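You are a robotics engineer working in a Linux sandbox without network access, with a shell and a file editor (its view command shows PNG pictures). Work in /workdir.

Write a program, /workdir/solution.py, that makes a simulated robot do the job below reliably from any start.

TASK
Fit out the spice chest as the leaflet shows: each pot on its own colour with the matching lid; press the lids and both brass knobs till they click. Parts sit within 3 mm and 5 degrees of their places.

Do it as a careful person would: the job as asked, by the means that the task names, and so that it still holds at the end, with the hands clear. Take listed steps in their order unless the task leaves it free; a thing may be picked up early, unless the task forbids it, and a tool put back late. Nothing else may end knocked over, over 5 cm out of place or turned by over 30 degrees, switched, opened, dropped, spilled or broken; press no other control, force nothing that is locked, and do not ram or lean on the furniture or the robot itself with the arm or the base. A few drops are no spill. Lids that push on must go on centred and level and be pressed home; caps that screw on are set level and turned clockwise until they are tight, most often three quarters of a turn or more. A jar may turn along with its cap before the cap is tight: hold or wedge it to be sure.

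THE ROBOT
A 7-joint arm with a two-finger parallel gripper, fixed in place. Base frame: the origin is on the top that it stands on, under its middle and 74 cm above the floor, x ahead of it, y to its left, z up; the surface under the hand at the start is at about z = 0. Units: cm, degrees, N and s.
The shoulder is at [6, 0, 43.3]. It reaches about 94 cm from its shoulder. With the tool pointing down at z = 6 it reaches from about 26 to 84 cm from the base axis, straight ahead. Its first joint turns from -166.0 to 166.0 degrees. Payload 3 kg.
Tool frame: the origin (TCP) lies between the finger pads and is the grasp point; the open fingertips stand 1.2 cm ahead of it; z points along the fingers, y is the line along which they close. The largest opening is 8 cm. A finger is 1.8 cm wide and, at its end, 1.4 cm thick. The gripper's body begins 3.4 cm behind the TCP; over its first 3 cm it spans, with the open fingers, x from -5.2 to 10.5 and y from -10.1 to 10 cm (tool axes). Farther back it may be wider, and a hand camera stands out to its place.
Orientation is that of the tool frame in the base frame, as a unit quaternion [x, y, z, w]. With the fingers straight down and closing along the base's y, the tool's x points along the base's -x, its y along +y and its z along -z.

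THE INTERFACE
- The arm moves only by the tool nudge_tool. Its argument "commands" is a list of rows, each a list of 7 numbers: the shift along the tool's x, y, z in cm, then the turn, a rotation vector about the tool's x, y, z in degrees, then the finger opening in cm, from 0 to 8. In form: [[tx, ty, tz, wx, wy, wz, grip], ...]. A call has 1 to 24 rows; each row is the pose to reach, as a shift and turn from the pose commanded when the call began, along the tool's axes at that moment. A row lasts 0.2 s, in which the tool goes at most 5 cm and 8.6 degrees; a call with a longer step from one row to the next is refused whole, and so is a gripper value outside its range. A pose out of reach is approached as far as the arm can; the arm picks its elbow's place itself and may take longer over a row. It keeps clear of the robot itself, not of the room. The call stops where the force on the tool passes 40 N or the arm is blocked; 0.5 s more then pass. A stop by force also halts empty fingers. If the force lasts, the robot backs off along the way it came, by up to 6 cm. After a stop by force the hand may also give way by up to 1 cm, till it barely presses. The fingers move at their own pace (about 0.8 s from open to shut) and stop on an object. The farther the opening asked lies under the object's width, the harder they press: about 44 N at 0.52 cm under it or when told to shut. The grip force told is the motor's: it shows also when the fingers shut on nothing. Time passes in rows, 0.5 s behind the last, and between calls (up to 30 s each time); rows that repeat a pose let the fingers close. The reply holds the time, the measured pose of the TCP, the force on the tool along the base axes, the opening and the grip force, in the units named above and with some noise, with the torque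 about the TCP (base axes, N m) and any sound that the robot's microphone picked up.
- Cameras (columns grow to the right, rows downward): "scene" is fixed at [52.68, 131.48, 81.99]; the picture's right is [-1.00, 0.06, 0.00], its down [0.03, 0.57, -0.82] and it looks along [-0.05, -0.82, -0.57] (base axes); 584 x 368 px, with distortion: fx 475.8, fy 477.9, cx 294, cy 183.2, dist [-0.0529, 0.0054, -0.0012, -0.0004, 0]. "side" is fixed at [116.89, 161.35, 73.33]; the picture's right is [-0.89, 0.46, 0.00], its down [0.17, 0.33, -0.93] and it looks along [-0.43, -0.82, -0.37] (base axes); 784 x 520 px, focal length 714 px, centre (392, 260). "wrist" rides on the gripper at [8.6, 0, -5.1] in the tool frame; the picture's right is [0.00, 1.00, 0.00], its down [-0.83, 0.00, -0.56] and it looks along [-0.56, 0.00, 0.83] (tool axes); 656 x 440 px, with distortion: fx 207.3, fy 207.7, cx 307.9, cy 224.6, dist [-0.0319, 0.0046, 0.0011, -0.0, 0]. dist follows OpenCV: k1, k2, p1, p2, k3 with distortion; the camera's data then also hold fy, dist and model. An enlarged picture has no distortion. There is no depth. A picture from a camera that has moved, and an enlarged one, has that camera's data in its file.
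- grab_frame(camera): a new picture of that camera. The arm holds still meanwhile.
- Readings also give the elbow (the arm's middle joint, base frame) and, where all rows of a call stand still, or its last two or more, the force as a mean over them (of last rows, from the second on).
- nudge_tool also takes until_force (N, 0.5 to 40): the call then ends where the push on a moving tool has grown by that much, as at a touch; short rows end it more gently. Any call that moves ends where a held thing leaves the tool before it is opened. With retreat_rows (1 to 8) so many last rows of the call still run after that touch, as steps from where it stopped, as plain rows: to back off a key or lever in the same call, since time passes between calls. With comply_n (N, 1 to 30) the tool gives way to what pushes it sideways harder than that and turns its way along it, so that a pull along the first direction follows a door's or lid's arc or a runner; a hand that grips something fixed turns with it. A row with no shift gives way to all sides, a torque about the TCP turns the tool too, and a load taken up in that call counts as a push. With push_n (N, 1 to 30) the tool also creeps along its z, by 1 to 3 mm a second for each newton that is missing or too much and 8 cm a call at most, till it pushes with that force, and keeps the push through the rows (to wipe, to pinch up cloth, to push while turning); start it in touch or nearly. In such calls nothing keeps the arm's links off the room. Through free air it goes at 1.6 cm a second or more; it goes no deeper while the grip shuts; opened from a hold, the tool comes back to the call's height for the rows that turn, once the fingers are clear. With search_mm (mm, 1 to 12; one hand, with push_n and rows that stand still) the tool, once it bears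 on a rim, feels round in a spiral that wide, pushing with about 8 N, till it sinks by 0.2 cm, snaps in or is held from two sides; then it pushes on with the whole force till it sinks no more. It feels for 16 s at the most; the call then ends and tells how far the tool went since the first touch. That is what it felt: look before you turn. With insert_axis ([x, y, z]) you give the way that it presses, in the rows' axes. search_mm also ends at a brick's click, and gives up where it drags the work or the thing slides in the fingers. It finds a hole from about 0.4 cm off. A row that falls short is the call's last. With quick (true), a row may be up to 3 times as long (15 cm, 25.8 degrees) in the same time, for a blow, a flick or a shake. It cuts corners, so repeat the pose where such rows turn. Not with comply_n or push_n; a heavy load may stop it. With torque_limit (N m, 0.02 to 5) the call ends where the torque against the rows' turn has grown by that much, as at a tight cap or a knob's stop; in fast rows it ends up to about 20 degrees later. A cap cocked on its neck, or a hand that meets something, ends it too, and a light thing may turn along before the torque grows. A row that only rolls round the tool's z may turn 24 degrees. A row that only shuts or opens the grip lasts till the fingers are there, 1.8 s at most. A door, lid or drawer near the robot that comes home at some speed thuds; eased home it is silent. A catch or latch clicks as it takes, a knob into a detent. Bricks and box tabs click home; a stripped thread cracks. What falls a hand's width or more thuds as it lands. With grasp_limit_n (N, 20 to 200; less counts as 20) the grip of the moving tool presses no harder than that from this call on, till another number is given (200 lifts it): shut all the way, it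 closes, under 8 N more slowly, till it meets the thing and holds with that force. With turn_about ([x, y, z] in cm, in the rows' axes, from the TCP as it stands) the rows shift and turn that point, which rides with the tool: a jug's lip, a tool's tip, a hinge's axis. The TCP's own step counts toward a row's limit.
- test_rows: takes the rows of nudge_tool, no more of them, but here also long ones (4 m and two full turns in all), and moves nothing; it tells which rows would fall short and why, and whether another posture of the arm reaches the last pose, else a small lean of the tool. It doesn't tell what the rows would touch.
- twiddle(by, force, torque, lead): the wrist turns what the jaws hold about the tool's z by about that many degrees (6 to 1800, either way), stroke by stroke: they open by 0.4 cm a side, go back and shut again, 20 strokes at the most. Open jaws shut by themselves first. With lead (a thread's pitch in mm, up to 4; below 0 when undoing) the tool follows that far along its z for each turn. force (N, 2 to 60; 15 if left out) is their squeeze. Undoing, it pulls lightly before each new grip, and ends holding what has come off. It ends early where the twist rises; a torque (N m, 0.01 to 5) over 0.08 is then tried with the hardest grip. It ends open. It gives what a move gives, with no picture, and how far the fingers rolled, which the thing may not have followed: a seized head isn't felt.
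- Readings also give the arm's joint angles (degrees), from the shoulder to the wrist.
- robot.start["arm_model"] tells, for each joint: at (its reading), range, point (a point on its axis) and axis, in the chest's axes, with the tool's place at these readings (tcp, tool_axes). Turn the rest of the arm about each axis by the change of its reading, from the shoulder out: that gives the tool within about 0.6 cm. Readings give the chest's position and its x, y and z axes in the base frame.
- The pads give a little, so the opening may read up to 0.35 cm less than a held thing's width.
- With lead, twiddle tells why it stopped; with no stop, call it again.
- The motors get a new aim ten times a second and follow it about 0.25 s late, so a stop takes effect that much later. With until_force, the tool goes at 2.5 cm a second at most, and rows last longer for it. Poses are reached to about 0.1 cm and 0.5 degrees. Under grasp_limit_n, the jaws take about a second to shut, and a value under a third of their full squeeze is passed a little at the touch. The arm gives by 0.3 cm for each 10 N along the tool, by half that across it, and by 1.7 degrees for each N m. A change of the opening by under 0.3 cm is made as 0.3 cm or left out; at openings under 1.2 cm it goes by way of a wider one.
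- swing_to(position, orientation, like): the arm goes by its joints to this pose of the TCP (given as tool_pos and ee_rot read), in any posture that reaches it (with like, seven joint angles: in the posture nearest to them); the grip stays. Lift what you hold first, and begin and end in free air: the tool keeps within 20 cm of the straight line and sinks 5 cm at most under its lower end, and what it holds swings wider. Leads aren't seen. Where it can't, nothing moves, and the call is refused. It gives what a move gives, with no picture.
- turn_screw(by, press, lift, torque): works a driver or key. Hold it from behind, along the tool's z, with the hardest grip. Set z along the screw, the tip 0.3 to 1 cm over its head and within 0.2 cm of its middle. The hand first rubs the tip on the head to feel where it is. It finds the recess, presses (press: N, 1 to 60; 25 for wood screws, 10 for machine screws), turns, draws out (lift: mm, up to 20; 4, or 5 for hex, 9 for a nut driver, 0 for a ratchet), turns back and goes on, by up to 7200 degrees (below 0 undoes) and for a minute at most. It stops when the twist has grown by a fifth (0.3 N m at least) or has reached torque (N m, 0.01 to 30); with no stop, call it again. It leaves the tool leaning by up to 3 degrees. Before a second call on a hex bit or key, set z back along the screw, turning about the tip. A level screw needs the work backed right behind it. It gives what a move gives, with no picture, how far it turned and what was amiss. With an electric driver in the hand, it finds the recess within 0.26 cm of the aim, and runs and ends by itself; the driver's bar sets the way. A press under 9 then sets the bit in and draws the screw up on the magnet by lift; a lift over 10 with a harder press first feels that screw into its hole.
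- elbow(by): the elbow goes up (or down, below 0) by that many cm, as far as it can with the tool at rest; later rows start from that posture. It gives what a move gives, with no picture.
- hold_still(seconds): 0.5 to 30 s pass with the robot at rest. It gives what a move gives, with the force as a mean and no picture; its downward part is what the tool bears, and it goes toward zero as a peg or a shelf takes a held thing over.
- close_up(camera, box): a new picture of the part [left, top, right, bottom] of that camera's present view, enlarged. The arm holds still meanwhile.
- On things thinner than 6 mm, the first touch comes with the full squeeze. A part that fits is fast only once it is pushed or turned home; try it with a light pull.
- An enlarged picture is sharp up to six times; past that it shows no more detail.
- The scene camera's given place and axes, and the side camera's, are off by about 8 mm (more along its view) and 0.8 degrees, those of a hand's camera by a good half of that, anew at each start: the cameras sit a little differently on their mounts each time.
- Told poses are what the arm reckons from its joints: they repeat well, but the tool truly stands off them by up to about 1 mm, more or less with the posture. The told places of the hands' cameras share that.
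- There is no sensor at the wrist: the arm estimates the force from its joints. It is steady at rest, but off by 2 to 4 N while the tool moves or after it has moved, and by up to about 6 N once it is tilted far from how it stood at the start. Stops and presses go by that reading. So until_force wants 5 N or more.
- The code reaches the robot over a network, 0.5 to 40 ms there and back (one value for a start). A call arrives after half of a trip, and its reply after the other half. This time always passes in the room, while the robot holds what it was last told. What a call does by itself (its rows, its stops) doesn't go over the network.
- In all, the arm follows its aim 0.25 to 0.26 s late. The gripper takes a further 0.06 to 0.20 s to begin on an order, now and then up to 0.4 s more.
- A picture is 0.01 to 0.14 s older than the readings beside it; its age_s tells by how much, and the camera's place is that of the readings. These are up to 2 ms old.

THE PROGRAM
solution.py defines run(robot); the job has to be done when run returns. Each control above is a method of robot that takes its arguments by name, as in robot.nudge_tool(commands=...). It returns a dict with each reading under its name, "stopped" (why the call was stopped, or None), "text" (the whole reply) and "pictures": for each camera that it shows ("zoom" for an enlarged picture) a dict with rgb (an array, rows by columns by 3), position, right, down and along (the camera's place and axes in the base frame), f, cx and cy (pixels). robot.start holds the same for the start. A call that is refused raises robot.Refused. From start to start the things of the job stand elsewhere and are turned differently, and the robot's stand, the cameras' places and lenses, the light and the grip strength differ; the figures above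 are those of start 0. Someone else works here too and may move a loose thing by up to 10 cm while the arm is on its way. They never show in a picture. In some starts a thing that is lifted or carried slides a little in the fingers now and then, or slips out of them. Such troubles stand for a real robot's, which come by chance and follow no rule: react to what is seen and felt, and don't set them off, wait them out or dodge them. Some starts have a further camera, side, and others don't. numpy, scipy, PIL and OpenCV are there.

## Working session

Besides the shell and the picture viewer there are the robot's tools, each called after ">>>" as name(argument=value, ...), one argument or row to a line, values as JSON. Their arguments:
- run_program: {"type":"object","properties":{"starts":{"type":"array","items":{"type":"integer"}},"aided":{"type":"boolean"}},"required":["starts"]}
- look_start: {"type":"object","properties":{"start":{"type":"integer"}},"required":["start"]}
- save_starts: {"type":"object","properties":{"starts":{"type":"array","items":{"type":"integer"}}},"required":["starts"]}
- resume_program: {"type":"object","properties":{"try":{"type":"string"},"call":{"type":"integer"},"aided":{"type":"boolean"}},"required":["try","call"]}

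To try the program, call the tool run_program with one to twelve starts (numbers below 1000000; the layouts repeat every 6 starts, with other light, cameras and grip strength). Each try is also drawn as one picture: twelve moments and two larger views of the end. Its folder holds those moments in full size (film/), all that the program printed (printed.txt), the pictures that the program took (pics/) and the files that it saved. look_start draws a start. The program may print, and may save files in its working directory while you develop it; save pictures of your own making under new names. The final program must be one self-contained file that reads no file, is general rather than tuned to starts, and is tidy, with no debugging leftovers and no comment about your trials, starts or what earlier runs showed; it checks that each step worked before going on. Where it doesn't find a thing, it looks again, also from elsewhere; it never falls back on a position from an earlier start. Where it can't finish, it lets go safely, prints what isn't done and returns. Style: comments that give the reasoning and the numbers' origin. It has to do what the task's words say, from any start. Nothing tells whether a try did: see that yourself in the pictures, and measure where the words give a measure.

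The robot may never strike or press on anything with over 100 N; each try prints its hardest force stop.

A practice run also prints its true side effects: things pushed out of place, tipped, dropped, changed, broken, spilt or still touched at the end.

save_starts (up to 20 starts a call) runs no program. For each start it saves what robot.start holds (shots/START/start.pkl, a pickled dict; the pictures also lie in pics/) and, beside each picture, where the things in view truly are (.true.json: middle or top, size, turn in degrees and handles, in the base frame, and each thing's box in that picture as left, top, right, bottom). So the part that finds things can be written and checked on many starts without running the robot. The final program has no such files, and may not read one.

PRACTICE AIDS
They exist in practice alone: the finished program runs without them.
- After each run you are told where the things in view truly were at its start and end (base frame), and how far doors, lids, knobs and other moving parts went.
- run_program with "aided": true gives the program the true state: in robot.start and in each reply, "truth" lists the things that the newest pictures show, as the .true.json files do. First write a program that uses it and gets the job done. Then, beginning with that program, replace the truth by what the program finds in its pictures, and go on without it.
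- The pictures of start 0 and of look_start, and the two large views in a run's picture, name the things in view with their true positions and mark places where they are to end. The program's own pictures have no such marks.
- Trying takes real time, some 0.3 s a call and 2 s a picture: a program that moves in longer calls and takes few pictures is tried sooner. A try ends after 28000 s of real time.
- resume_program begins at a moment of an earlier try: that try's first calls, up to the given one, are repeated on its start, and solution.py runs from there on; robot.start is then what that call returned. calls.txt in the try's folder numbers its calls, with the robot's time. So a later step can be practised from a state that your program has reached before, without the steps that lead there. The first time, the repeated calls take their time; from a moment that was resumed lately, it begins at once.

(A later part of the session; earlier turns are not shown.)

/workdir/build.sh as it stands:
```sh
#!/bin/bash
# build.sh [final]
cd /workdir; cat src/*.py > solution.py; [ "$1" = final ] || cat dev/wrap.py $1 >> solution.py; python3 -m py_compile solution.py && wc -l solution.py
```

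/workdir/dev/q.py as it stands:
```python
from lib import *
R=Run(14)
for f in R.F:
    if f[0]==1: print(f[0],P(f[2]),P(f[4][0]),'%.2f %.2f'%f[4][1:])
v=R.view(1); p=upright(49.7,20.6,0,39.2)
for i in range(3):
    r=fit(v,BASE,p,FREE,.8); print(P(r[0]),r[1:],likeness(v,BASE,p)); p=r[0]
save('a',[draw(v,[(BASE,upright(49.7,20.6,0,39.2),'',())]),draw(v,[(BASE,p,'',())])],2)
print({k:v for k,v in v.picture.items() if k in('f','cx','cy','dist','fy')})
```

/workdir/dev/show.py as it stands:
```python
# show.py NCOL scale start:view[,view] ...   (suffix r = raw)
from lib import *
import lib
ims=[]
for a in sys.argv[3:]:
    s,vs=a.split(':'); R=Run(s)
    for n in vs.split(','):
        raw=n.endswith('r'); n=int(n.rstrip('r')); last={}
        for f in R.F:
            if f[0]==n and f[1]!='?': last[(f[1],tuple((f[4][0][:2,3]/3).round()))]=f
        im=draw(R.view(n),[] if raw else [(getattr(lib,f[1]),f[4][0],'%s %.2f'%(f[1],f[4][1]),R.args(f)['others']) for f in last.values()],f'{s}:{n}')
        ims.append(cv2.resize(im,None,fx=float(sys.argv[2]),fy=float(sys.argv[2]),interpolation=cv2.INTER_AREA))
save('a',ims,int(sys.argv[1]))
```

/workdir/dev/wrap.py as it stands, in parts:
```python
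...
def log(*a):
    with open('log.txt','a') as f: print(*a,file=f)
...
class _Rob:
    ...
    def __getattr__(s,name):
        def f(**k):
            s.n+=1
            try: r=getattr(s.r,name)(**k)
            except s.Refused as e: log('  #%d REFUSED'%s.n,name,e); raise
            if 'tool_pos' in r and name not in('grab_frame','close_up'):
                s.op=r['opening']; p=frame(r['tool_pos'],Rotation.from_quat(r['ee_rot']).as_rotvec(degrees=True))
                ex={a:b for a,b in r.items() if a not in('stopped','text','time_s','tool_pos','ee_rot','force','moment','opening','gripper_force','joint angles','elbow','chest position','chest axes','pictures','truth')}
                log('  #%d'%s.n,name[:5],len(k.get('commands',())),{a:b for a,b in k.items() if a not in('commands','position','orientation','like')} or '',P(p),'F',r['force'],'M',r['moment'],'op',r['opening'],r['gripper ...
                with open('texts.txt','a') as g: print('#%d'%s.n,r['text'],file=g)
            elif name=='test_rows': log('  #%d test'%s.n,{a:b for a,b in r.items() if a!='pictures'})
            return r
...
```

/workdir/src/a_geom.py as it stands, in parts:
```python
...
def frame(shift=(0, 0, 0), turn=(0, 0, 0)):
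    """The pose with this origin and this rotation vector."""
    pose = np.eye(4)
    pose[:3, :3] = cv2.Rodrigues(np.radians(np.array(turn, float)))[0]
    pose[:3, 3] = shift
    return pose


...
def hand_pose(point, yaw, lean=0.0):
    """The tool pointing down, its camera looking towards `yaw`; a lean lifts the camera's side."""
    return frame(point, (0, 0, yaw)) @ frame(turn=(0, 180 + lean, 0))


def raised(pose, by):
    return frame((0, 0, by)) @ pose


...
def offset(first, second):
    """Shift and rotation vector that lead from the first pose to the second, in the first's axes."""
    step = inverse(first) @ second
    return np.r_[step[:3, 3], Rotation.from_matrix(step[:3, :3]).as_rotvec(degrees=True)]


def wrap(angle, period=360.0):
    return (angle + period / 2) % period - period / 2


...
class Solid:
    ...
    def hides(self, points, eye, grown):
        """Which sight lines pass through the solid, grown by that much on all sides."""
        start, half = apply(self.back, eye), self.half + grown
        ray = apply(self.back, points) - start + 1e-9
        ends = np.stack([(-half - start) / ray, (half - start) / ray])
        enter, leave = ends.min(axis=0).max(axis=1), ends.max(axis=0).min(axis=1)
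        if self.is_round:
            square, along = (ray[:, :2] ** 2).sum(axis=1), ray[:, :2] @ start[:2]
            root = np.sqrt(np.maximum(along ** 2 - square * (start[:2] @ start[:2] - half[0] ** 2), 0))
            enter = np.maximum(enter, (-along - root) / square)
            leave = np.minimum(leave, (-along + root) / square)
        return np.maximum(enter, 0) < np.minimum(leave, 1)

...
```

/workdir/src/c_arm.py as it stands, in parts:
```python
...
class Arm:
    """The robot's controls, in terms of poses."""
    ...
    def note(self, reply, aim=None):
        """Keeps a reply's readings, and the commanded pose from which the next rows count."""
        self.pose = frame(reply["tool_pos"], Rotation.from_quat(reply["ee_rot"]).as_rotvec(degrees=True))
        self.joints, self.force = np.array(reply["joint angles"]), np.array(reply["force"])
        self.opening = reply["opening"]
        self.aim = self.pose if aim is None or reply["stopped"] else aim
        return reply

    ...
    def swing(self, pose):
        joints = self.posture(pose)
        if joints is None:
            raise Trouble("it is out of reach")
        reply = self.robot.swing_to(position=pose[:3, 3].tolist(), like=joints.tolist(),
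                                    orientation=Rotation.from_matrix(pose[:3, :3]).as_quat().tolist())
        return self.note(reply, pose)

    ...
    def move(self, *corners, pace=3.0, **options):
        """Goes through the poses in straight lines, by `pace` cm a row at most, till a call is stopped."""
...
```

View /workdir/pics/a.png

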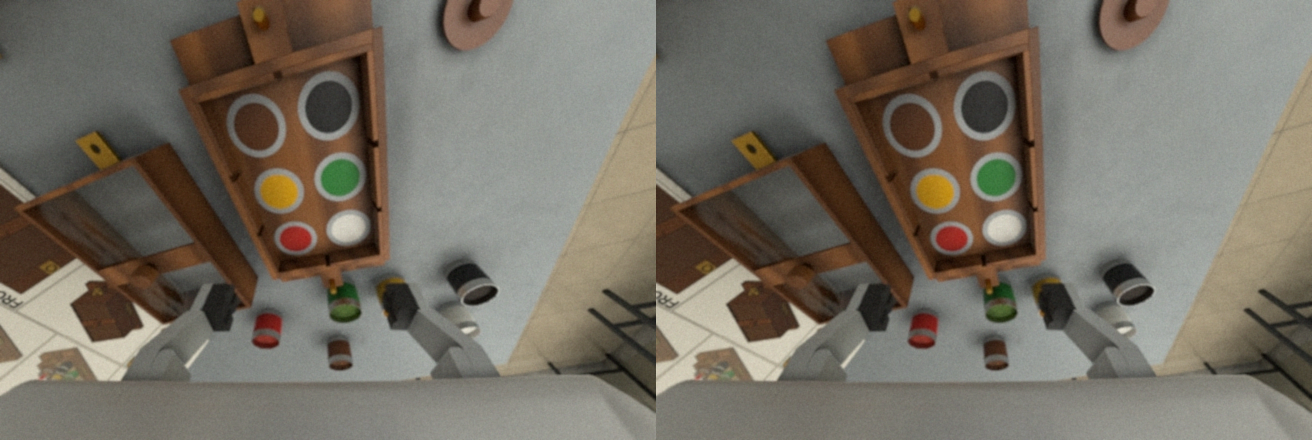

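```bash
cd /workdir && sed -i 's/return np.maximum(enter, 0) < np.minimum(leave, 1)/return (enter > 0) \& (enter < np.minimum(leave, 1))/' src/a_geom.py && python3 dev/q.py | tail -4 && ./build.sh
```

```text
(49.92 20.64 0.06 y39.02 t0.3) (np.float64(0.7097868918628649), np.float64(0.9659520807061791)) 0.7297209505606067
(49.92 20.64 0.06 y39.02 t0.3) (np.float64(0.7096117112349527), np.float64(0.9659520807061791)) 0.8513635806663996
(49.92 20.64 0.06 y39.02 t0.3) (np.float64(0.7096093373384718), np.float64(0.9659520807061791)) 0.8513371403509242
{'f': 207.3, 'cx': 307.9, 'cy': 224.6, 'fy': 207.7, 'dist': array([-0.03,  0.  ,  0.  , -0.  ,  0.  ])}
1066 solution.py
```

>>> run_program(
  starts=[14],
)

```text
start 14: the program ran to its end; ended at 304 s after 286 calls; force stops 0; side effects: none; picture: runs/009_start14/film.png
truly, at the start (base frame, cm): teak chest base middle [49.7, 20.6, 3.0], turned -141.0 degrees; long divider middle [42.4, -12.4, 2.1], turned -148.0 degrees; short divider middle [38.2, -5.6, 2.1], turned -148.0 degrees; short divider middle [40.3, -9.0, 2.1], turned -148.0 degrees; brown spice pot middle [79.6, 41.7, 2.5], turned -165.0 degrees; red spice pot middle [76.7, 25.5, 2.5], turned -120.0 degrees; yellow spice pot middle [60.1, 39.8, 2.5], turned -133.0 degrees; green spice pot middle [64.1, 33.3, 2.5], turned -148.0 degrees; black spice pot middle [53.0, 47.9, 2.5], turned -105.0 degrees; chest cover middle [64.9, 7.9, 3.9], turned -137.0 degrees; white spice pot middle [61.2, 54.8, 2.5], turned -130.0 degrees; red pot lid middle [19.4, 0.3, 1.1], turned -148.0 degrees; brown pot lid middle [31.9, 26.0, 1.1], turned -164.0 degrees; white pot lid middle [33.4, -0.2, 1.1], turned -124.0 degrees; green pot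 lid middle [20.1, 11.2, 1.1], turned -170.0 degrees; black pot lid middle [36.9, 6.3, 1.1], turned -131.0 degrees
truly, at the end (base frame, cm): teak chest base middle [49.6, 20.6, 3.0], turned -141.0 degrees; long divider middle [50.0, 20.6, 4.7], turned -138.0 degrees; short divider middle [52.4, 22.7, 5.1], turned 132.0 degrees; short divider middle [47.5, 18.4, 4.8], turned 131.0 degrees; brown spice pot middle [79.6, 41.7, 2.5], turned -165.0 degrees; red spice pot middle [76.7, 25.5, 2.5], turned -120.0 degrees; yellow spice pot middle [60.1, 39.8, 2.5], turned -133.0 degrees; green spice pot middle [64.1, 33.3, 2.5], turned -148.0 degrees; black spice pot middle [53.0, 47.9, 2.5], turned -105.0 degrees; chest cover middle [64.9, 7.9, 3.9], turned -137.0 degrees; white spice pot middle [61.2, 54.8, 2.5], turned -130.0 degrees; red pot lid middle [19.4, 0.3, 1.1], turned -148.0 degrees; brown pot lid middle [31.9, 26.0, 1.1], turned -164.0 degrees; white pot lid middle [33.4, -0.2, 1.1], turned -124.0 degrees; green pot lid middle [20.1, 11.2, 1.1], turned -170.0 degrees; black pot lid middle [36.9, 6.3, 1.1], turned -131.0 degrees
<run_path>.Trouble: it isn't to be seen
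```

```bash
cd /workdir && cat > lg <<'E'
#!/bin/bash
cat $(ls -d /workdir/runs/*_start$1 | tail -1)/${2:-log.txt}
E
chmod +x lg; ./lg 14 | grep -v swing | sed -n '1,/PLAN/p' | sed 's/ d \[.*//' | cut -c1-90 | grep -v THING; ./lg 14 | sed -n '/PLAN/,/SEATED/p' | head -60 | cut -c1-190
```

```text
CAL [-0.23 -0.05 -1.39 -0.34  0.46  0.34] {'brown': (-6.5, -3.25), 'black': (-6.5, 3.25), 
  #13 nudge 5  (50.07 20.75 31.03 y-174.7 l9.9) F [-0.6, -1.7, -2.0] M [0.24, -0.4, -0.05]
   fit v8 search COVER (64.87 7.85 -0.00 y43.06 t0.0) s0.74 v0.79
   fit v9 search LONG (42.34 -12.34 0.50 y31.69 t0.0) s0.87 v1.00
   fit v10 search SHORT (40.25 -8.96 0.50 y31.69 t0.0) s0.85 v1.00
   fit v11 search SHORT (38.16 -5.58 0.50 y31.68 t0.0) s0.79 v1.00
   fit v12 search POT (33.05 24.85 -0.00 y0.00 t0.0) s0.35 v1.00
   fit v13 search POT (34.34 1.56 -0.00 y-0.00 t0.0) s0.43 v1.00
   fit v14 search POT (60.18 39.74 0.00 y0.00 t0.0) s0.68 v1.00
   fit v15 search LID (33.41 -0.15 0.00 y-0.00 t0.0) s0.75 v1.00
   fit v16 search LID (36.87 6.31 -0.00 y0.00 t0.0) s0.68 v1.00
   fit v17 search LID (19.38 0.36 -0.00 y-0.00 t0.0) s0.72 v1.00
   fit v18 search LID (20.26 11.30 0.00 y0.00 t0.0) s0.45 v1.00
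   fit v19 search LID (66.87 35.28 0.00 y-0.00 t0.0) s0.42 v1.00
   fit v20 search LID (27.75 -6.77 -0.00 y-0.00 t0.0) s0.75 v1.00
   fit v21 search KNOB (25.80 -12.71 -0.00 y0.00 t0.0) s0.49 v1.00
   fit v22 review POT (60.22 39.65 0.00 y0.00 t0.0) s0.43 v1.00
   fit v23 search POT (35.65 3.18 0.00 y-0.00 t0.0) s0.36 v0.97
   fit v24 search POT (64.16 33.21 0.00 y0.00 t0.0) s0.78 v1.00
   fit v25 search POT (34.45 26.48 -0.00 y0.00 t0.0) s0.35 v1.00
   fit v26 search POT (53.08 47.92 0.00 y-0.00 t0.0) s0.77 v0.90
   fit v27 search LID (31.94 26.01 -0.00 y0.00 t0.0) s0.74 v1.00
   fit v28 search LID (20.36 11.45 -0.00 y0.00 t0.0) s0.47 v1.00
   fit v29 search LID (80.01 41.76 0.00 y0.00 t0.0) s0.39 v0.90
   fit v31 search POT (34.03 -0.85 -0.00 y-0.00 t0.0) s0.42 v1.00
   fit v32 search POT (37.17 4.86 -0.00 y-0.00 t0.0) s0.39 v1.00
   fit v33 search POT (29.03 -6.90 -0.00 y-0.00 t0.0) s0.40 v1.00
   fit v34 search LID (20.20 11.30 -0.00 y-0.00 t0.0) s0.75 v1.00
   fit v35 search KNOB (25.83 -12.86 -0.00 y0.00 t0.0) s0.74 v1.00
   fit v36 search KNOB (19.63 -11.42 -0.00 y-0.00 t0.0) s0.67 v1.00
   fit v37 review SHORT (40.40 -9.00 0.50 y32.25 t0.0) s0.43 v1.00
   fit v38 search POT (28.04 -8.70 -0.00 y-0.00 t0.0) s0.37 v1.00
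   fit v41 search POT (36.50 1.23 -0.00 y-0.00 t0.0) s0.38 v1.00
   fit v43 search POT (33.71 1.24 -0.00 y0.00 t0.0) s0.44 v1.00
   fit v44 search POT (21.76 11.30 -0.00 y-0.00 t0.0) s0.39 v1.00
   fit v45 review POT (53.05 47.63 0.00 y-0.00 t0.0) s0.41 v1.00
   fit v46 search POT (61.27 54.71 0.00 y-0.00 t0.0) s0.77 v0.99
   fit v47 review SHORT (40.34 -9.01 0.50 y31.76 t0.0) s0.44 v1.00
   fit v47 review KNOB (25.88 -12.82 -0.00 y0.00 t0.0) s0.44 v1.00
   fit v48 search POT (34.35 -1.65 -0.00 y-0.02 t0.0) s0.39 v1.00
   fit v49 search POT (29.25 -7.58 -0.00 y0.00 t0.0) s0.39 v1.00
   fit v51 search POT (30.43 3.23 -0.00 y0.00 t0.0) s0.35 v1.00
   fit v52 review POT (64.38 33.38 -0.00 y0.00 t0.0) s0.40 v1.00
   fit v53 locate POT (64.23 33.20 0.00 y0.00 t0.0) s0.65 v1.00
   fit v52 review LID (27.95 -6.78 -0.00 y-0.00 t0.0) s0.45 v1.00
   fit v54 search POT (33.06 24.90 0.00 y-0.00 t0.0) s0.37 v1.00
   fit v55 review POT (53.35 47.99 0.00 y-0.00 t0.0) s0.44 v0.91
   fit v56 search POT (35.68 3.19 -0.00 y-0.00 t0.0) s0.39 v0.97
   fit v57 review LID (36.93 6.36 -0.00 y0.00 t0.0) s0.45 v1.00
   fit v58 search POT (33.93 -0.82 -0.00 y0.00 t0.0) s0.44 v1.00
   fit v59 search POT (29.00 -6.81 -0.00 y-0.00 t0.0) s0.37 v1.00
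   fit v60 search POT (37.15 4.90 -0.00 y0.00 t0.0) s0.38 v1.00
   fit v61 review SHORT (40.39 -9.09 0.50 y32.28 t0.0) s0.45 v1.00
   fit v64 search POT (36.53 1.20 0.00 y-0.00 t0.0) s0.37 v1.00
   fit v66 search POT (33.71 1.19 -0.00 y0.00 t0.0) s0.39 v1.00
   fit v67 search POT (21.80 11.29 -0.00 y-0.00 t0.0) s0.35 v1.00
   fit v68 search POT (32.37 24.52 -0.00 y0.00 t0.0) s0.38 v1.00
   fit v69 review POT (53.02 48.19 0.00 y-0.00 t0.0) s0.41 v1.00
   fit v70 review KNOB (25.89 -12.85 -0.00 y-0.00 t0.0) s0.42 v1.00
   fit v71 search POT (34.39 -1.62 -0.00 y-0.01 t0.0) s0.40 v1.00
   fit v73 search POT (30.46 3.23 -0.00 y0.00 t0.0) s0.36 v1.00
PLAN long divider (42.34 -12.34 0.50 y31.69 t0.0) [np.float64(0.49)] (41.49 -12.86 3.50 y3
PLAN long divider (42.34 -12.34 0.50 y31.69 t0.0) [np.float64(0.49)] (41.49 -12.86 3.50 y31.7 l-0.0)
  #102 nudge 1  (5.91 38.00 30.94 y90.2 l30.1) F [-0.8, -0.2, -1.3] M [-0.08, -0.36, -0.15] op 2.01 0.2 t 91.7   {'mean force': [-0.8, -0.14, -1.32], "joints allow a turn about the tool's z 
  #103 swing 0  (41.46 -12.90 10.43 y31.9 l-0.1) F [0.4, 0.0, -0.5] M [0.04, -0.21, -0.23] op 2.01 0.0 t 94.2 [-22  22   1 156  -4   2 -49]  
   fit v75 locate LONG (42.43 -12.47 0.50 y31.82 t0.0) s0.78 v1.00 d [ 0.   -0.16 -0.   -0.   -0.    0.13]
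  #106 nudge 15 {'until_force': 12} (41.60 -12.99 3.50 y31.9 l0.1) F [0.2, -0.8, -0.5] M [0.07, -0.16, -0.18] op 2.01 0.1 t 97.9   {"joints allow a turn about the tool's z of": [230.0, -220.
   fit v76 locate LONG (42.44 -12.50 0.47 y31.75 t0.1) s0.75 v0.80 d [-0.   -0.04 -0.03 -0.01  0.05 -0.07]
  #108 nudge 1  (41.60 -12.99 3.51 y31.9 l0.1) F [0.3, -0.8, -0.4] M [0.07, -0.17, -0.19] op 0.42 39.6 t 99.0   {'mean force': [0.17, -0.85, -0.37], "joints allow a turn about the tool's z o
   fit v77 locate LONG (42.49 -12.57 0.46 y31.79 t0.2) s0.73 v0.74 d [ 0.   -0.09 -0.01 -0.12  0.07  0.04]
  #110 nudge 5  (41.54 -12.96 10.52 y31.9 l0.1) F [-0.5, -0.2, -1.6] M [0.1, -0.35, -0.24] op 0.42 39.6 t 100.6   {"joints allow a turn about the tool's z of": [220.0, -210.0]}
   fit v78 see_hold LONG (42.46 -12.52 7.45 y31.75 t0.2) s0.74 v0.74 d [ 0.04  0.   -0.02  0.06 -0.29 -0.04]
HOLD [ 0.04  0.   -0.02  0.06 -0.29 -0.04]
  #112 swing 0  (48.99 19.90 10.66 y39.0 l0.3) F [0.4, -0.6, -1.2] M [0.14, -0.12, -0.09] op 0.42 40.0 t 103.5 [ 24  28   1 139  -2  13 -13]  
   fit v79 see_hold LONG (49.68 20.33 7.68 y38.85 t0.5) s0.62 v0.74 d [-0.2   0.02  0.1   0.41  0.38  0.03]
HOLD [-0.2   0.02  0.1   0.41  0.38  0.03]
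   fit v79 locate BASE (49.75 20.53 -0.08 y39.03 t0.0) s0.75 v0.79 d [-0.    0.01  0.    0.   -0.    0.07]
MISS 0.231 [ 0.21  0.09 -3.06 -0.3  -0.45  0.18]
  #114 nudge 3  (48.94 20.07 7.58 y39.3 l-0.3) F [1.0, -0.7, -0.3] M [0.25, -0.19, -0.17] op 0.42 40.0 t 104.6   {"joints allow a turn about the tool's z of": [180.0, -240.0]}
   fit v80 see_hold LONG (49.66 20.51 4.60 y39.23 t0.0) s0.71 v0.74 d [-0.   -0.03 -0.01 -0.43  0.18  0.12]
HOLD [-0.   -0.03 -0.01 -0.43  0.18  0.12]
   fit v80 locate BASE (49.73 20.55 -0.08 y39.06 t0.0) s0.76 v0.75 d [-0.01  0.03  0.    0.   -0.    0.03]
MISS 0.087 [ 0.08 -0.01  0.01 -0.    0.03 -0.16]
  #116 nudge 4  (49.01 20.24 7.67 y39.3 l-0.1) F [1.3, -0.7, -1.1] M [0.08, -0.26, 0.1] op 0.42 39.6 t 106.8   {"joints allow a turn about the tool's z of": [180.0, -240.0]}
   fit v81 see_hold LONG (49.77 20.61 4.69 y39.26 t1.8) s0.73 v0.70 d [ 0.   -0.05  0.01 -1.41 -0.15  0.03]
HOLD [ 0.   -0.05  0.01 -1.41 -0.15  0.03]
   fit v81 locate BASE (49.77 20.51 -0.08 y39.02 t0.0) s0.75 v0.75 d [ 0.01 -0.05  0.    0.   -0.   -0.04]
MISS 0.230 [-0.06 -0.08 -0.08  1.8  -0.08 -0.24]
  #118 nudge 4  (49.07 20.04 7.52 y38.8 l-0.2) F [0.3, -0.9, -0.2] M [0.14, -0.22, 0.02] op 0.42 39.8 t 108.1   {"joints allow a turn about the tool's z of": [180.0, -240.0]}
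   fit v82 see_hold LONG (49.80 20.45 4.51 y38.74 t0.4) s0.64 v0.75 d [-0.01 -0.03 -0.03 -0.39  0.09 -0.05]
HOLD [-0.01 -0.03 -0.03 -0.39  0.09 -0.05]
   fit v82 locate BASE (49.74 20.49 -0.08 y39.02 t0.0) s0.76 v0.75 d [-0.04  0.   -0.    0.   -0.   -0.  ]
MISS 0.116 [-0.02  0.07  0.11  0.42 -0.04  0.27]
  #120 nudge 4  (49.02 20.02 7.61 y39.0 l-0.3) F [0.3, -1.2, -1.0] M [0.02, -0.19, -0.13] op 0.42 40.7 t 109.5   {"joints allow a turn about the tool's z of": [180.0, -240.0]}
   fit v83 see_hold LONG (49.72 20.42 4.63 y38.93 t0.1) s0.64 v0.76 d [-0.03 -0.03  0.03 -0.03  0.13 -0.03]
HOLD [-0.03 -0.03  0.03 -0.03  0.13 -0.03]
   fit v83 locate BASE (49.74 20.48 -0.08 y39.02 t0.0) s0.76 v0.75 d [-0.   -0.01 -0.    0.   -0.    0.01]
MISS 0.078 [ 0.06  0.03 -0.01 -0.12 -0.08  0.1 ]
  #122 nudge 4  (49.08 20.11 7.64 y39.3 l-0.3) F [-0.6, -0.8, -0.8] M [-0.06, -0.38, -0.05] op 0.42 40.2 t 110.9   {"joints allow a turn about the tool's z of": [180.0, -240.0]}
   fit v84 see_hold LONG (49.82 20.53 4.66 y39.30 t0.6) s0.66 v0.74 d [ 0.05 -0.01  0.   -0.67 -0.33  0.12]
HOLD [ 0.05 -0.01  0.   -0.67 -0.33  0.12]
   fit v84 locate BASE (49.74 20.48 -0.08 y39.00 t0.0) s0.76 v0.75 d [-0.   -0.    0.    0.   -0.   -0.03]
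MISS 0.114 [-0.1   0.01 -0.04  0.55  0.25 -0.31]
  #124 nudge 16 {'until_force': 10} (49.11 20.12 5.99 y39.4 l-0.7) F [1.4, -1.0, -0.1] M [0.14, -0.2, -0.11] op 0.42 40.0 t 113.8  stopped in row 12: the force on the tool changed by as much
LEFT 1.09
   fit v85 see_hold LONG (50.04 20.70 3.25 y39.35 t4.2) s0.75 v0.68 d [ 0.23 -0.    0.23  0.2  -3.57 -0.09]
HOLD [ 0.23 -0.    0.23  0.2  -3.57 -0.09]
  #126 nudge 3 {'push_n': 12, 'search_mm': 2} (49.24 19.91 5.83 y39.3 l-0.7) F [2.6, 0.2, 5.3] M [-0.03, -0.1, 0.28] op 0.42 39.9 t 130.7   {'mean force': [0.0, -1.38, 6.9], "joints allow a 
LEFT 0.93
  #127 nudge 1  (49.21 19.93 5.81 y39.3 l-0.6) F [0.0, -0.8, -1.6] M [0.05, -0.16, 0.0] op 2.02 0.0 t 132.1   {'mean force': [-0.11, -0.65, -1.37], "joints allow a turn about the tool's z of
  #128 nudge 3  (49.11 19.60 12.53 y39.8 l-0.6) F [0.9, -0.3, -1.2] M [-0.12, -0.09, -0.29] op 2.02 0.1 t 133.2   {"joints allow a turn about the tool's z of": [180.0, -240.0]}
   fit v86 locate LONG (49.53 20.30 2.27 y39.82 t1.3) s0.46 v0.95 d [-0.28  0.    0.36  0.39  1.22  0.83]
SEATED long divider [-0.28  0.    0.36  0.39  1.22  0.83]
PLAN first short divider (40.25 -8.96 0.50 y31.69 t0.0) [np.float64(0.96)] (38.80 -9.85 3.50 y31.7 l-0.0)
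  #162 nudge 1  (5.94 37.96 30.99 y90.0 l30.0) F [0.5, 1.5, -1.0] M [-0.23, -0.27, -0.09] op 2.02 0.1 t 165.5   {'mean force': [0.48, 1.55, -0.97], "joints allow a turn about the tool's z of
  #163 swing 0  (38.79 -9.83 10.50 y31.8 l0.0) F [0.7, -0.1, -0.3] M [0.13, -0.13, -0.1] op 2.02 0.1 t 168.0 [-18  21   0 162  -2  -2 -47]  
   fit v109 locate SHORT (40.33 -9.19 0.50 y31.81 t0.0) s0.80 v1.00 d [-0.05 -0.24  0.   -0.    0.    0.12]
  #166 nudge 16 {'until_force': 12} (38.88 -10.12 3.45 y31.8 l0.0) F [0.4, -0.7, -0.3] M [-0.06, -0.32, -0.2] op 2.02 0.1 t 171.9   {"joints allow a turn about the tool's z of": [250.0, -240
   fit v110 locate SHORT (40.29 -9.27 0.55 y31.79 t0.1) s0.85 v0.84 d [-0.08 -0.05  0.05  0.03  0.05 -0.01]
  #168 nudge 1  (38.88 -10.12 3.46 y31.8 l0.0) F [0.3, -0.7, -0.1] M [-0.05, -0.33, -0.2] op 0.42 39.9 t 172.9   {'mean force': [0.29, -0.66, -0.09], "joints allow a turn about the tool's z 
   fit v111 locate SHORT (40.17 -9.47 0.50 y31.76 t1.8) s0.85 v0.80 d [-0.2  -0.11 -0.04 -0.15  1.72 -0.03]
  #170 nudge 5  (38.86 -10.07 10.50 y31.8 l-0.0) F [1.0, -0.1, -1.4] M [0.05, -0.05, -0.22] op 0.42 40.0 t 174.4   {"joints allow a turn about the tool's z of": [220.0, -220.0]}
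```

```bash
cd /workdir && python3 - <<'E'
s=open('dev/wrap.py').read()
s=s.replace("if a not in('stopped','text'","if not a.startswith(('joints allow','mean ')) and a not in('stopped','text'")
s=s.replace("r['stopped'] or ''","(r['stopped'] or '').replace('stopped in ','').replace('the force on the tool changed by as much','touch')")
open('dev/wrap.py','w').write(s)
E
./lg 14 | grep -A0 search_mm | cut -c150-600 | head -3; ./lg 14 texts.txt | grep -A16 '^#126'
cat > dev/x1.py <<'E'
def _run(robot):
    arm=Arm(robot); rng=np.random.default_rng(0)
    T=hand_pose((49,20,14),39); arm.swing(raised(T,8)); arm.move(T)
    def rows(ps): arm.note(robot.nudge_tool(commands=arm.rows(ps)),ps[-1])
    for v in range(6):
        E=[]
        for k in range(7):
            G=T@frame((*rng.normal(0,.1,2),0),(0,0,rng.normal(0,.3)))
            if v==0: ps=[raised(G,h) for h in(.3,.6,.3,0)]
            if v==1: ps=[raised(G,h) for h in(.3,.6,.3,0,0,0,0,0,0)]
            if v==2: ps=[raised(G,h) for h in(.3,.6,.6,.6,.5,.4,.3,.2,.1,0,0)]
            if v==3: ps=[G]*15
            if v==4: ps=[G@frame(np.array([.3,.3,.3])*a,(0,0,1.5*a)) for a in (1,1,-.8,-.8,.6,.6,-.45,-.45,.3,.3,-.2,-.2,.1,.1,0,0)]
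            if v==5: ps=[G@frame(np.array([.4,.4,-.6])*a,(0,0,2*a)) for a in (1,1,1,1,.9,.8,.7,.6,.5,.4,.3,.2,.1,0)]
            rows(ps); e=offset(G,arm.pose); arm.note(robot.hold_still(seconds=.5),G); E.append(np.r_[e,offset(G,arm.pose)])
        E=np.array(E); log('V',v,'mean',E.mean(0)); log('V',v,'std ',E.std(0),'drift',(E[:,6:]-E[:,:6]).std(0))
    for k in range(14):
        arm.note(robot.hold_still(seconds=.5),G); log('V hold',offset(G,arm.pose))
E
./build.sh dev/x1.py
```

```text
rce': [0.0, -1.38, 6.9], "joints allow a turn about the tool's z of": [180.0, -240.0], 'the tool went since the first touch': [0.15, -0.2, -0.16]}

in row 3: it sank and bears again, or is held from two sides; the commanded pose is now the measured one {'mean force': [0.95, -1.51, 7.12], "joints allow a turn about the tool's z of": [90.0, -340.0], 'the tool went since the first touch': [-0.02, 0.02, -0.41], 'stopped in row 3': 'it sank and bears again, or is held from two sides; the commanded pose is now the measured one'}
#126 time_s: 130.7
tool_pos: [49.24, 19.91, 5.83]
ee_rot: [-0.336, 0.942, 0.017, 0.0]
force: [2.6, 0.2, 5.3]
mean force: [0.0, -1.38, 6.9]
moment: [-0.03, -0.1, 0.28]
opening: 0.42
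gripper_force: 39.9
joint angles: [19.7, 37.2, 3.8, 135.4, -2.0, 7.4, -14.5]
elbow: [29.98, 9.2, 63.51]
joints allow a turn about the tool's z of: [180.0, -240.0]
the tool went since the first touch: [0.15, -0.2, -0.16]
chest position: [-0.0, -0.0, 43.31]
chest axes: [[1.0, 0.0, 0.0001], [0.0, 1.0, 0.0], [-0.0001, 0.0, 1.0]]
#127 time_s: 132.1
tool_pos: [49.21, 19.93, 5.81]
ee_rot: [-0.336, 0.942, 0.018, -0.001]
1084 solution.py
```

>>> run_program(
  starts=[14],
  aided=true,
)

```text
start 14: the program ran to its end; ended at 177 s after 100 calls; force stops 0; side effects: none; picture: runs/010_start14/film.png
truly, at the start (base frame, cm): teak chest base middle [49.7, 20.6, 3.0], turned -141.0 degrees; long divider middle [42.4, -12.4, 2.1], turned -148.0 degrees; short divider middle [38.2, -5.6, 2.1], turned -148.0 degrees; short divider middle [40.3, -9.0, 2.1], turned -148.0 degrees; brown spice pot middle [79.6, 41.7, 2.5], turned -165.0 degrees; red spice pot middle [76.7, 25.5, 2.5], turned -120.0 degrees; yellow spice pot middle [60.1, 39.8, 2.5], turned -133.0 degrees; green spice pot middle [64.1, 33.3, 2.5], turned -148.0 degrees; black spice pot middle [53.0, 47.9, 2.5], turned -105.0 degrees; chest cover middle [64.9, 7.9, 3.9], turned -137.0 degrees; white spice pot middle [61.2, 54.8, 2.5], turned -130.0 degrees; red pot lid middle [19.4, 0.3, 1.1], turned -148.0 degrees; brown pot lid middle [31.9, 26.0, 1.1], turned -164.0 degrees; white pot lid middle [33.4, -0.2, 1.1], turned -124.0 degrees; green pot lid middle [20.1, 11.2, 1.1], turned -170.0 degrees; black pot lid middle [36.9, 6.3, 1.1], turned -131.0 degrees
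truly, at the end (base frame, cm): teak chest base middle [49.7, 20.6, 3.0], turned -141.0 degrees; long divider middle [42.4, -12.4, 2.1], turned -148.0 degrees; short divider middle [38.2, -5.6, 2.1], turned -148.0 degrees; short divider middle [40.3, -9.0, 2.1], turned -148.0 degrees; brown spice pot middle [79.6, 41.7, 2.5], turned -165.0 degrees; red spice pot middle [76.7, 25.5, 2.5], turned -120.0 degrees; yellow spice pot middle [60.1, 39.8, 2.5], turned -133.0 degrees; green spice pot middle [64.1, 33.3, 2.5], turned -148.0 degrees; black spice pot middle [53.0, 47.9, 2.5], turned -105.0 degrees; chest cover middle [64.9, 7.9, 3.9], turned -137.0 degrees; white spice pot middle [61.2, 54.8, 2.5], turned -130.0 degrees; red pot lid middle [19.4, 0.3, 1.1], turned -148.0 degrees; brown pot lid middle [31.9, 26.0, 1.1], turned -164.0 degrees; white pot lid middle [33.4, -0.2, 1.1], turned -124.0 degrees; green pot lid middle [20.1, 11.2, 1.1], turned -170.0 degrees; black pot lid middle [36.9, 6.3, 1.1], turned -131.0 degrees
```

```bash
cd /workdir && ./lg 14 | grep '^V'
```

```text
V 0 mean [-0.01  0.01 -0.01  0.15 -0.14 -0.02  0.    0.01 -0.01  0.15 -0.12 -0.  ]
V 0 std  [0.03 0.02 0.02 0.05 0.05 0.18 0.02 0.02 0.02 0.05 0.05 0.14] drift [0.01 0.   0.02 0.06 0.04 0.05]
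V 1 mean [-0.    0.   -0.02  0.15 -0.09  0.04 -0.    0.   -0.01  0.15 -0.09  0.04]
V 1 std  [0.02 0.03 0.01 0.01 0.04 0.15 0.02 0.03 0.01 0.01 0.04 0.15] drift [0. 0. 0. 0. 0. 0.]
V 2 mean [-0.02  0.   -0.01  0.16 -0.12  0.05 -0.02  0.   -0.02  0.16 -0.12  0.05]
V 2 std  [0.02 0.02 0.02 0.02 0.05 0.08 0.02 0.02 0.02 0.02 0.05 0.08] drift [0. 0. 0. 0. 0. 0.]
V 3 mean [ 0.01 -0.    0.01  0.12 -0.08 -0.07  0.01 -0.    0.01  0.12 -0.08 -0.07]
V 3 std  [0.03 0.03 0.01 0.05 0.02 0.14 0.03 0.03 0.01 0.05 0.02 0.14] drift [0. 0. 0. 0. 0. 0.]
V 4 mean [ 0.02  0.01  0.02  0.06  0.04 -0.01  0.02  0.01  0.02  0.06  0.04 -0.01]
V 4 std  [0.02 0.02 0.04 0.05 0.07 0.14 0.03 0.02 0.04 0.05 0.07 0.14] drift [0. 0. 0. 0. 0. 0.]
V 5 mean [ 0.01  0.02 -0.02 -0.03  0.08  0.06  0.01  0.02 -0.02 -0.03  0.08  0.06]
V 5 std  [0.02 0.01 0.03 0.03 0.1  0.14 0.02 0.02 0.02 0.03 0.1  0.14] drift [0.02 0.02 0.01 0.   0.   0.  ]
V hold [-0.02  0.01 -0.02 -0.08  0.22  0.08]
V hold [-0.01  0.   -0.02 -0.08  0.22  0.08]
V hold [-0.01  0.   -0.02 -0.08  0.22  0.08]
V hold [-0.02  0.01 -0.02 -0.08  0.22  0.08]
V hold [-0.01  0.   -0.02 -0.08  0.22  0.08]
V hold [-0.02  0.01 -0.02 -0.08  0.22  0.08]
V hold [-0.02  0.01 -0.02 -0.08  0.22  0.08]
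V hold [-0.01  0.   -0.02 -0.08  0.22  0.08]
V hold [-0.02  0.01 -0.02 -0.08  0.22  0.08]
V hold [-0.02  0.01 -0.02 -0.08  0.22  0.08]
V hold [-0.01  0.   -0.02 -0.08  0.22  0.08]
V hold [-0.02  0.01 -0.02 -0.08  0.22  0.08]
V hold [-0.01  0.   -0.02 -0.08  0.22  0.08]
V hold [-0.01  0.   -0.02 -0.08  0.22  0.08]
```

```bash
cd /workdir && python3 dev/show.py 3 1 009_start14:78r,80r,84,85,86r,22r
```

```text
(no output)
```

View /workdir/pics/a.png

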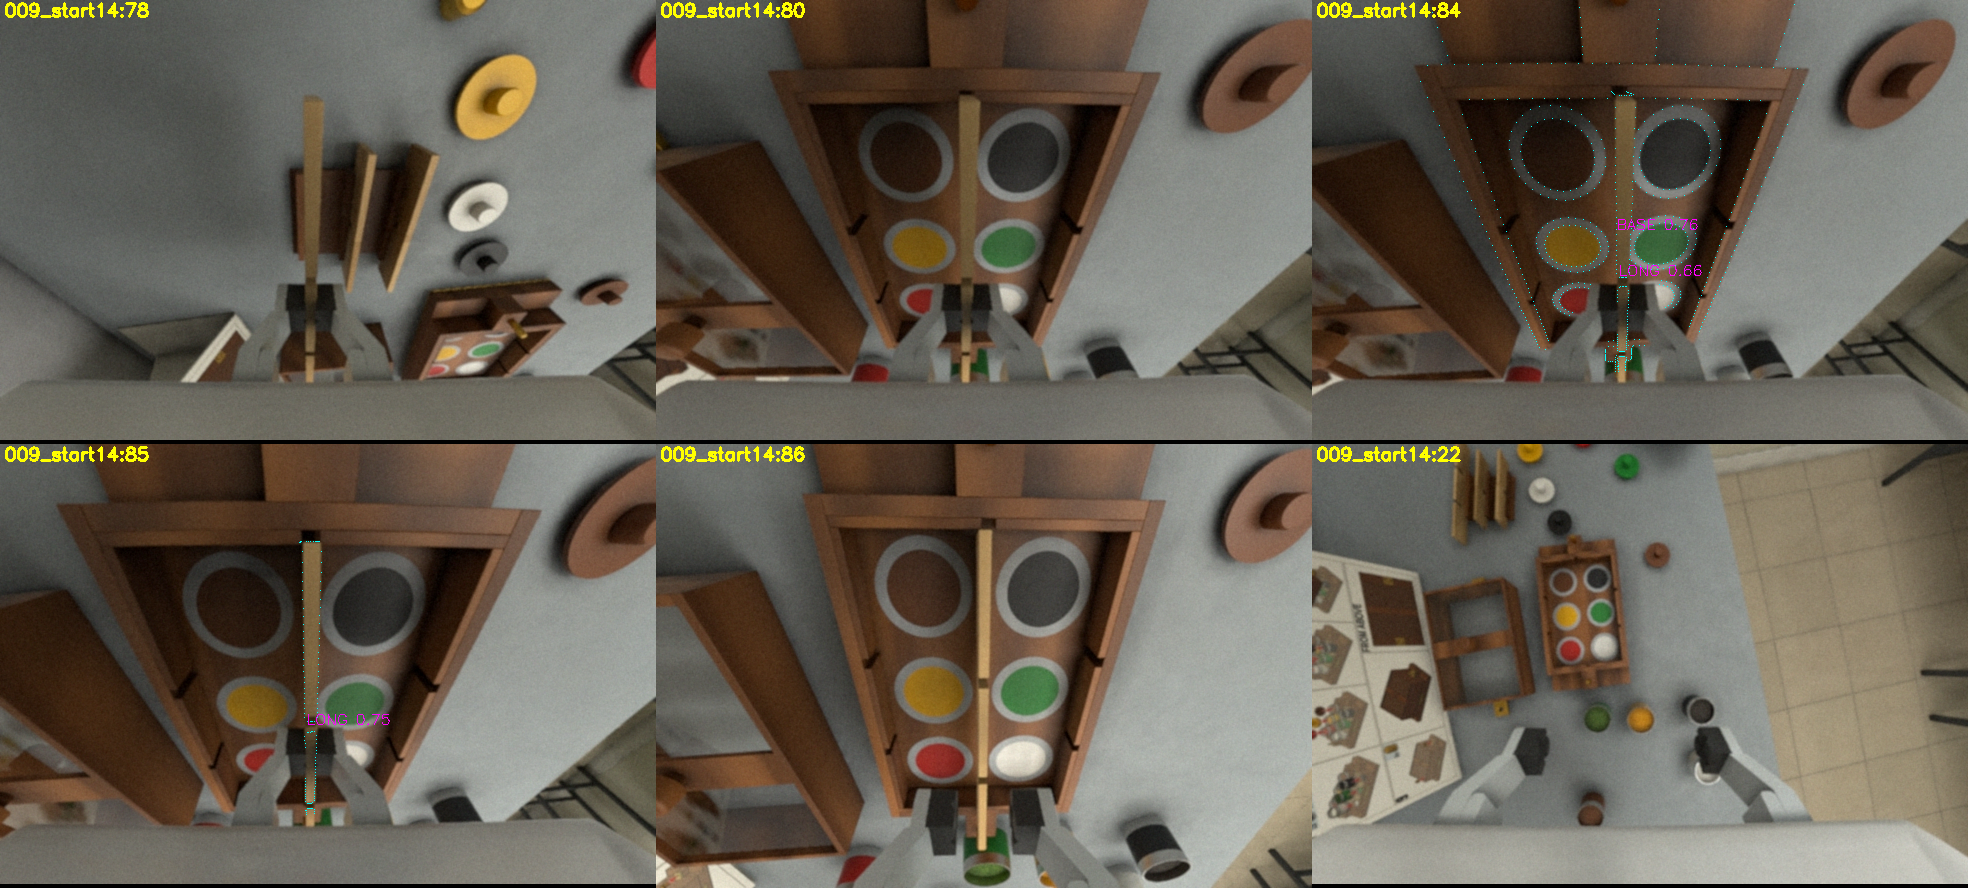

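```bash
cd /workdir && python3 dev/show.py 4 0.7 009_start14:14,24,26,46,18,21,35,53
```

```text
(no output)
```

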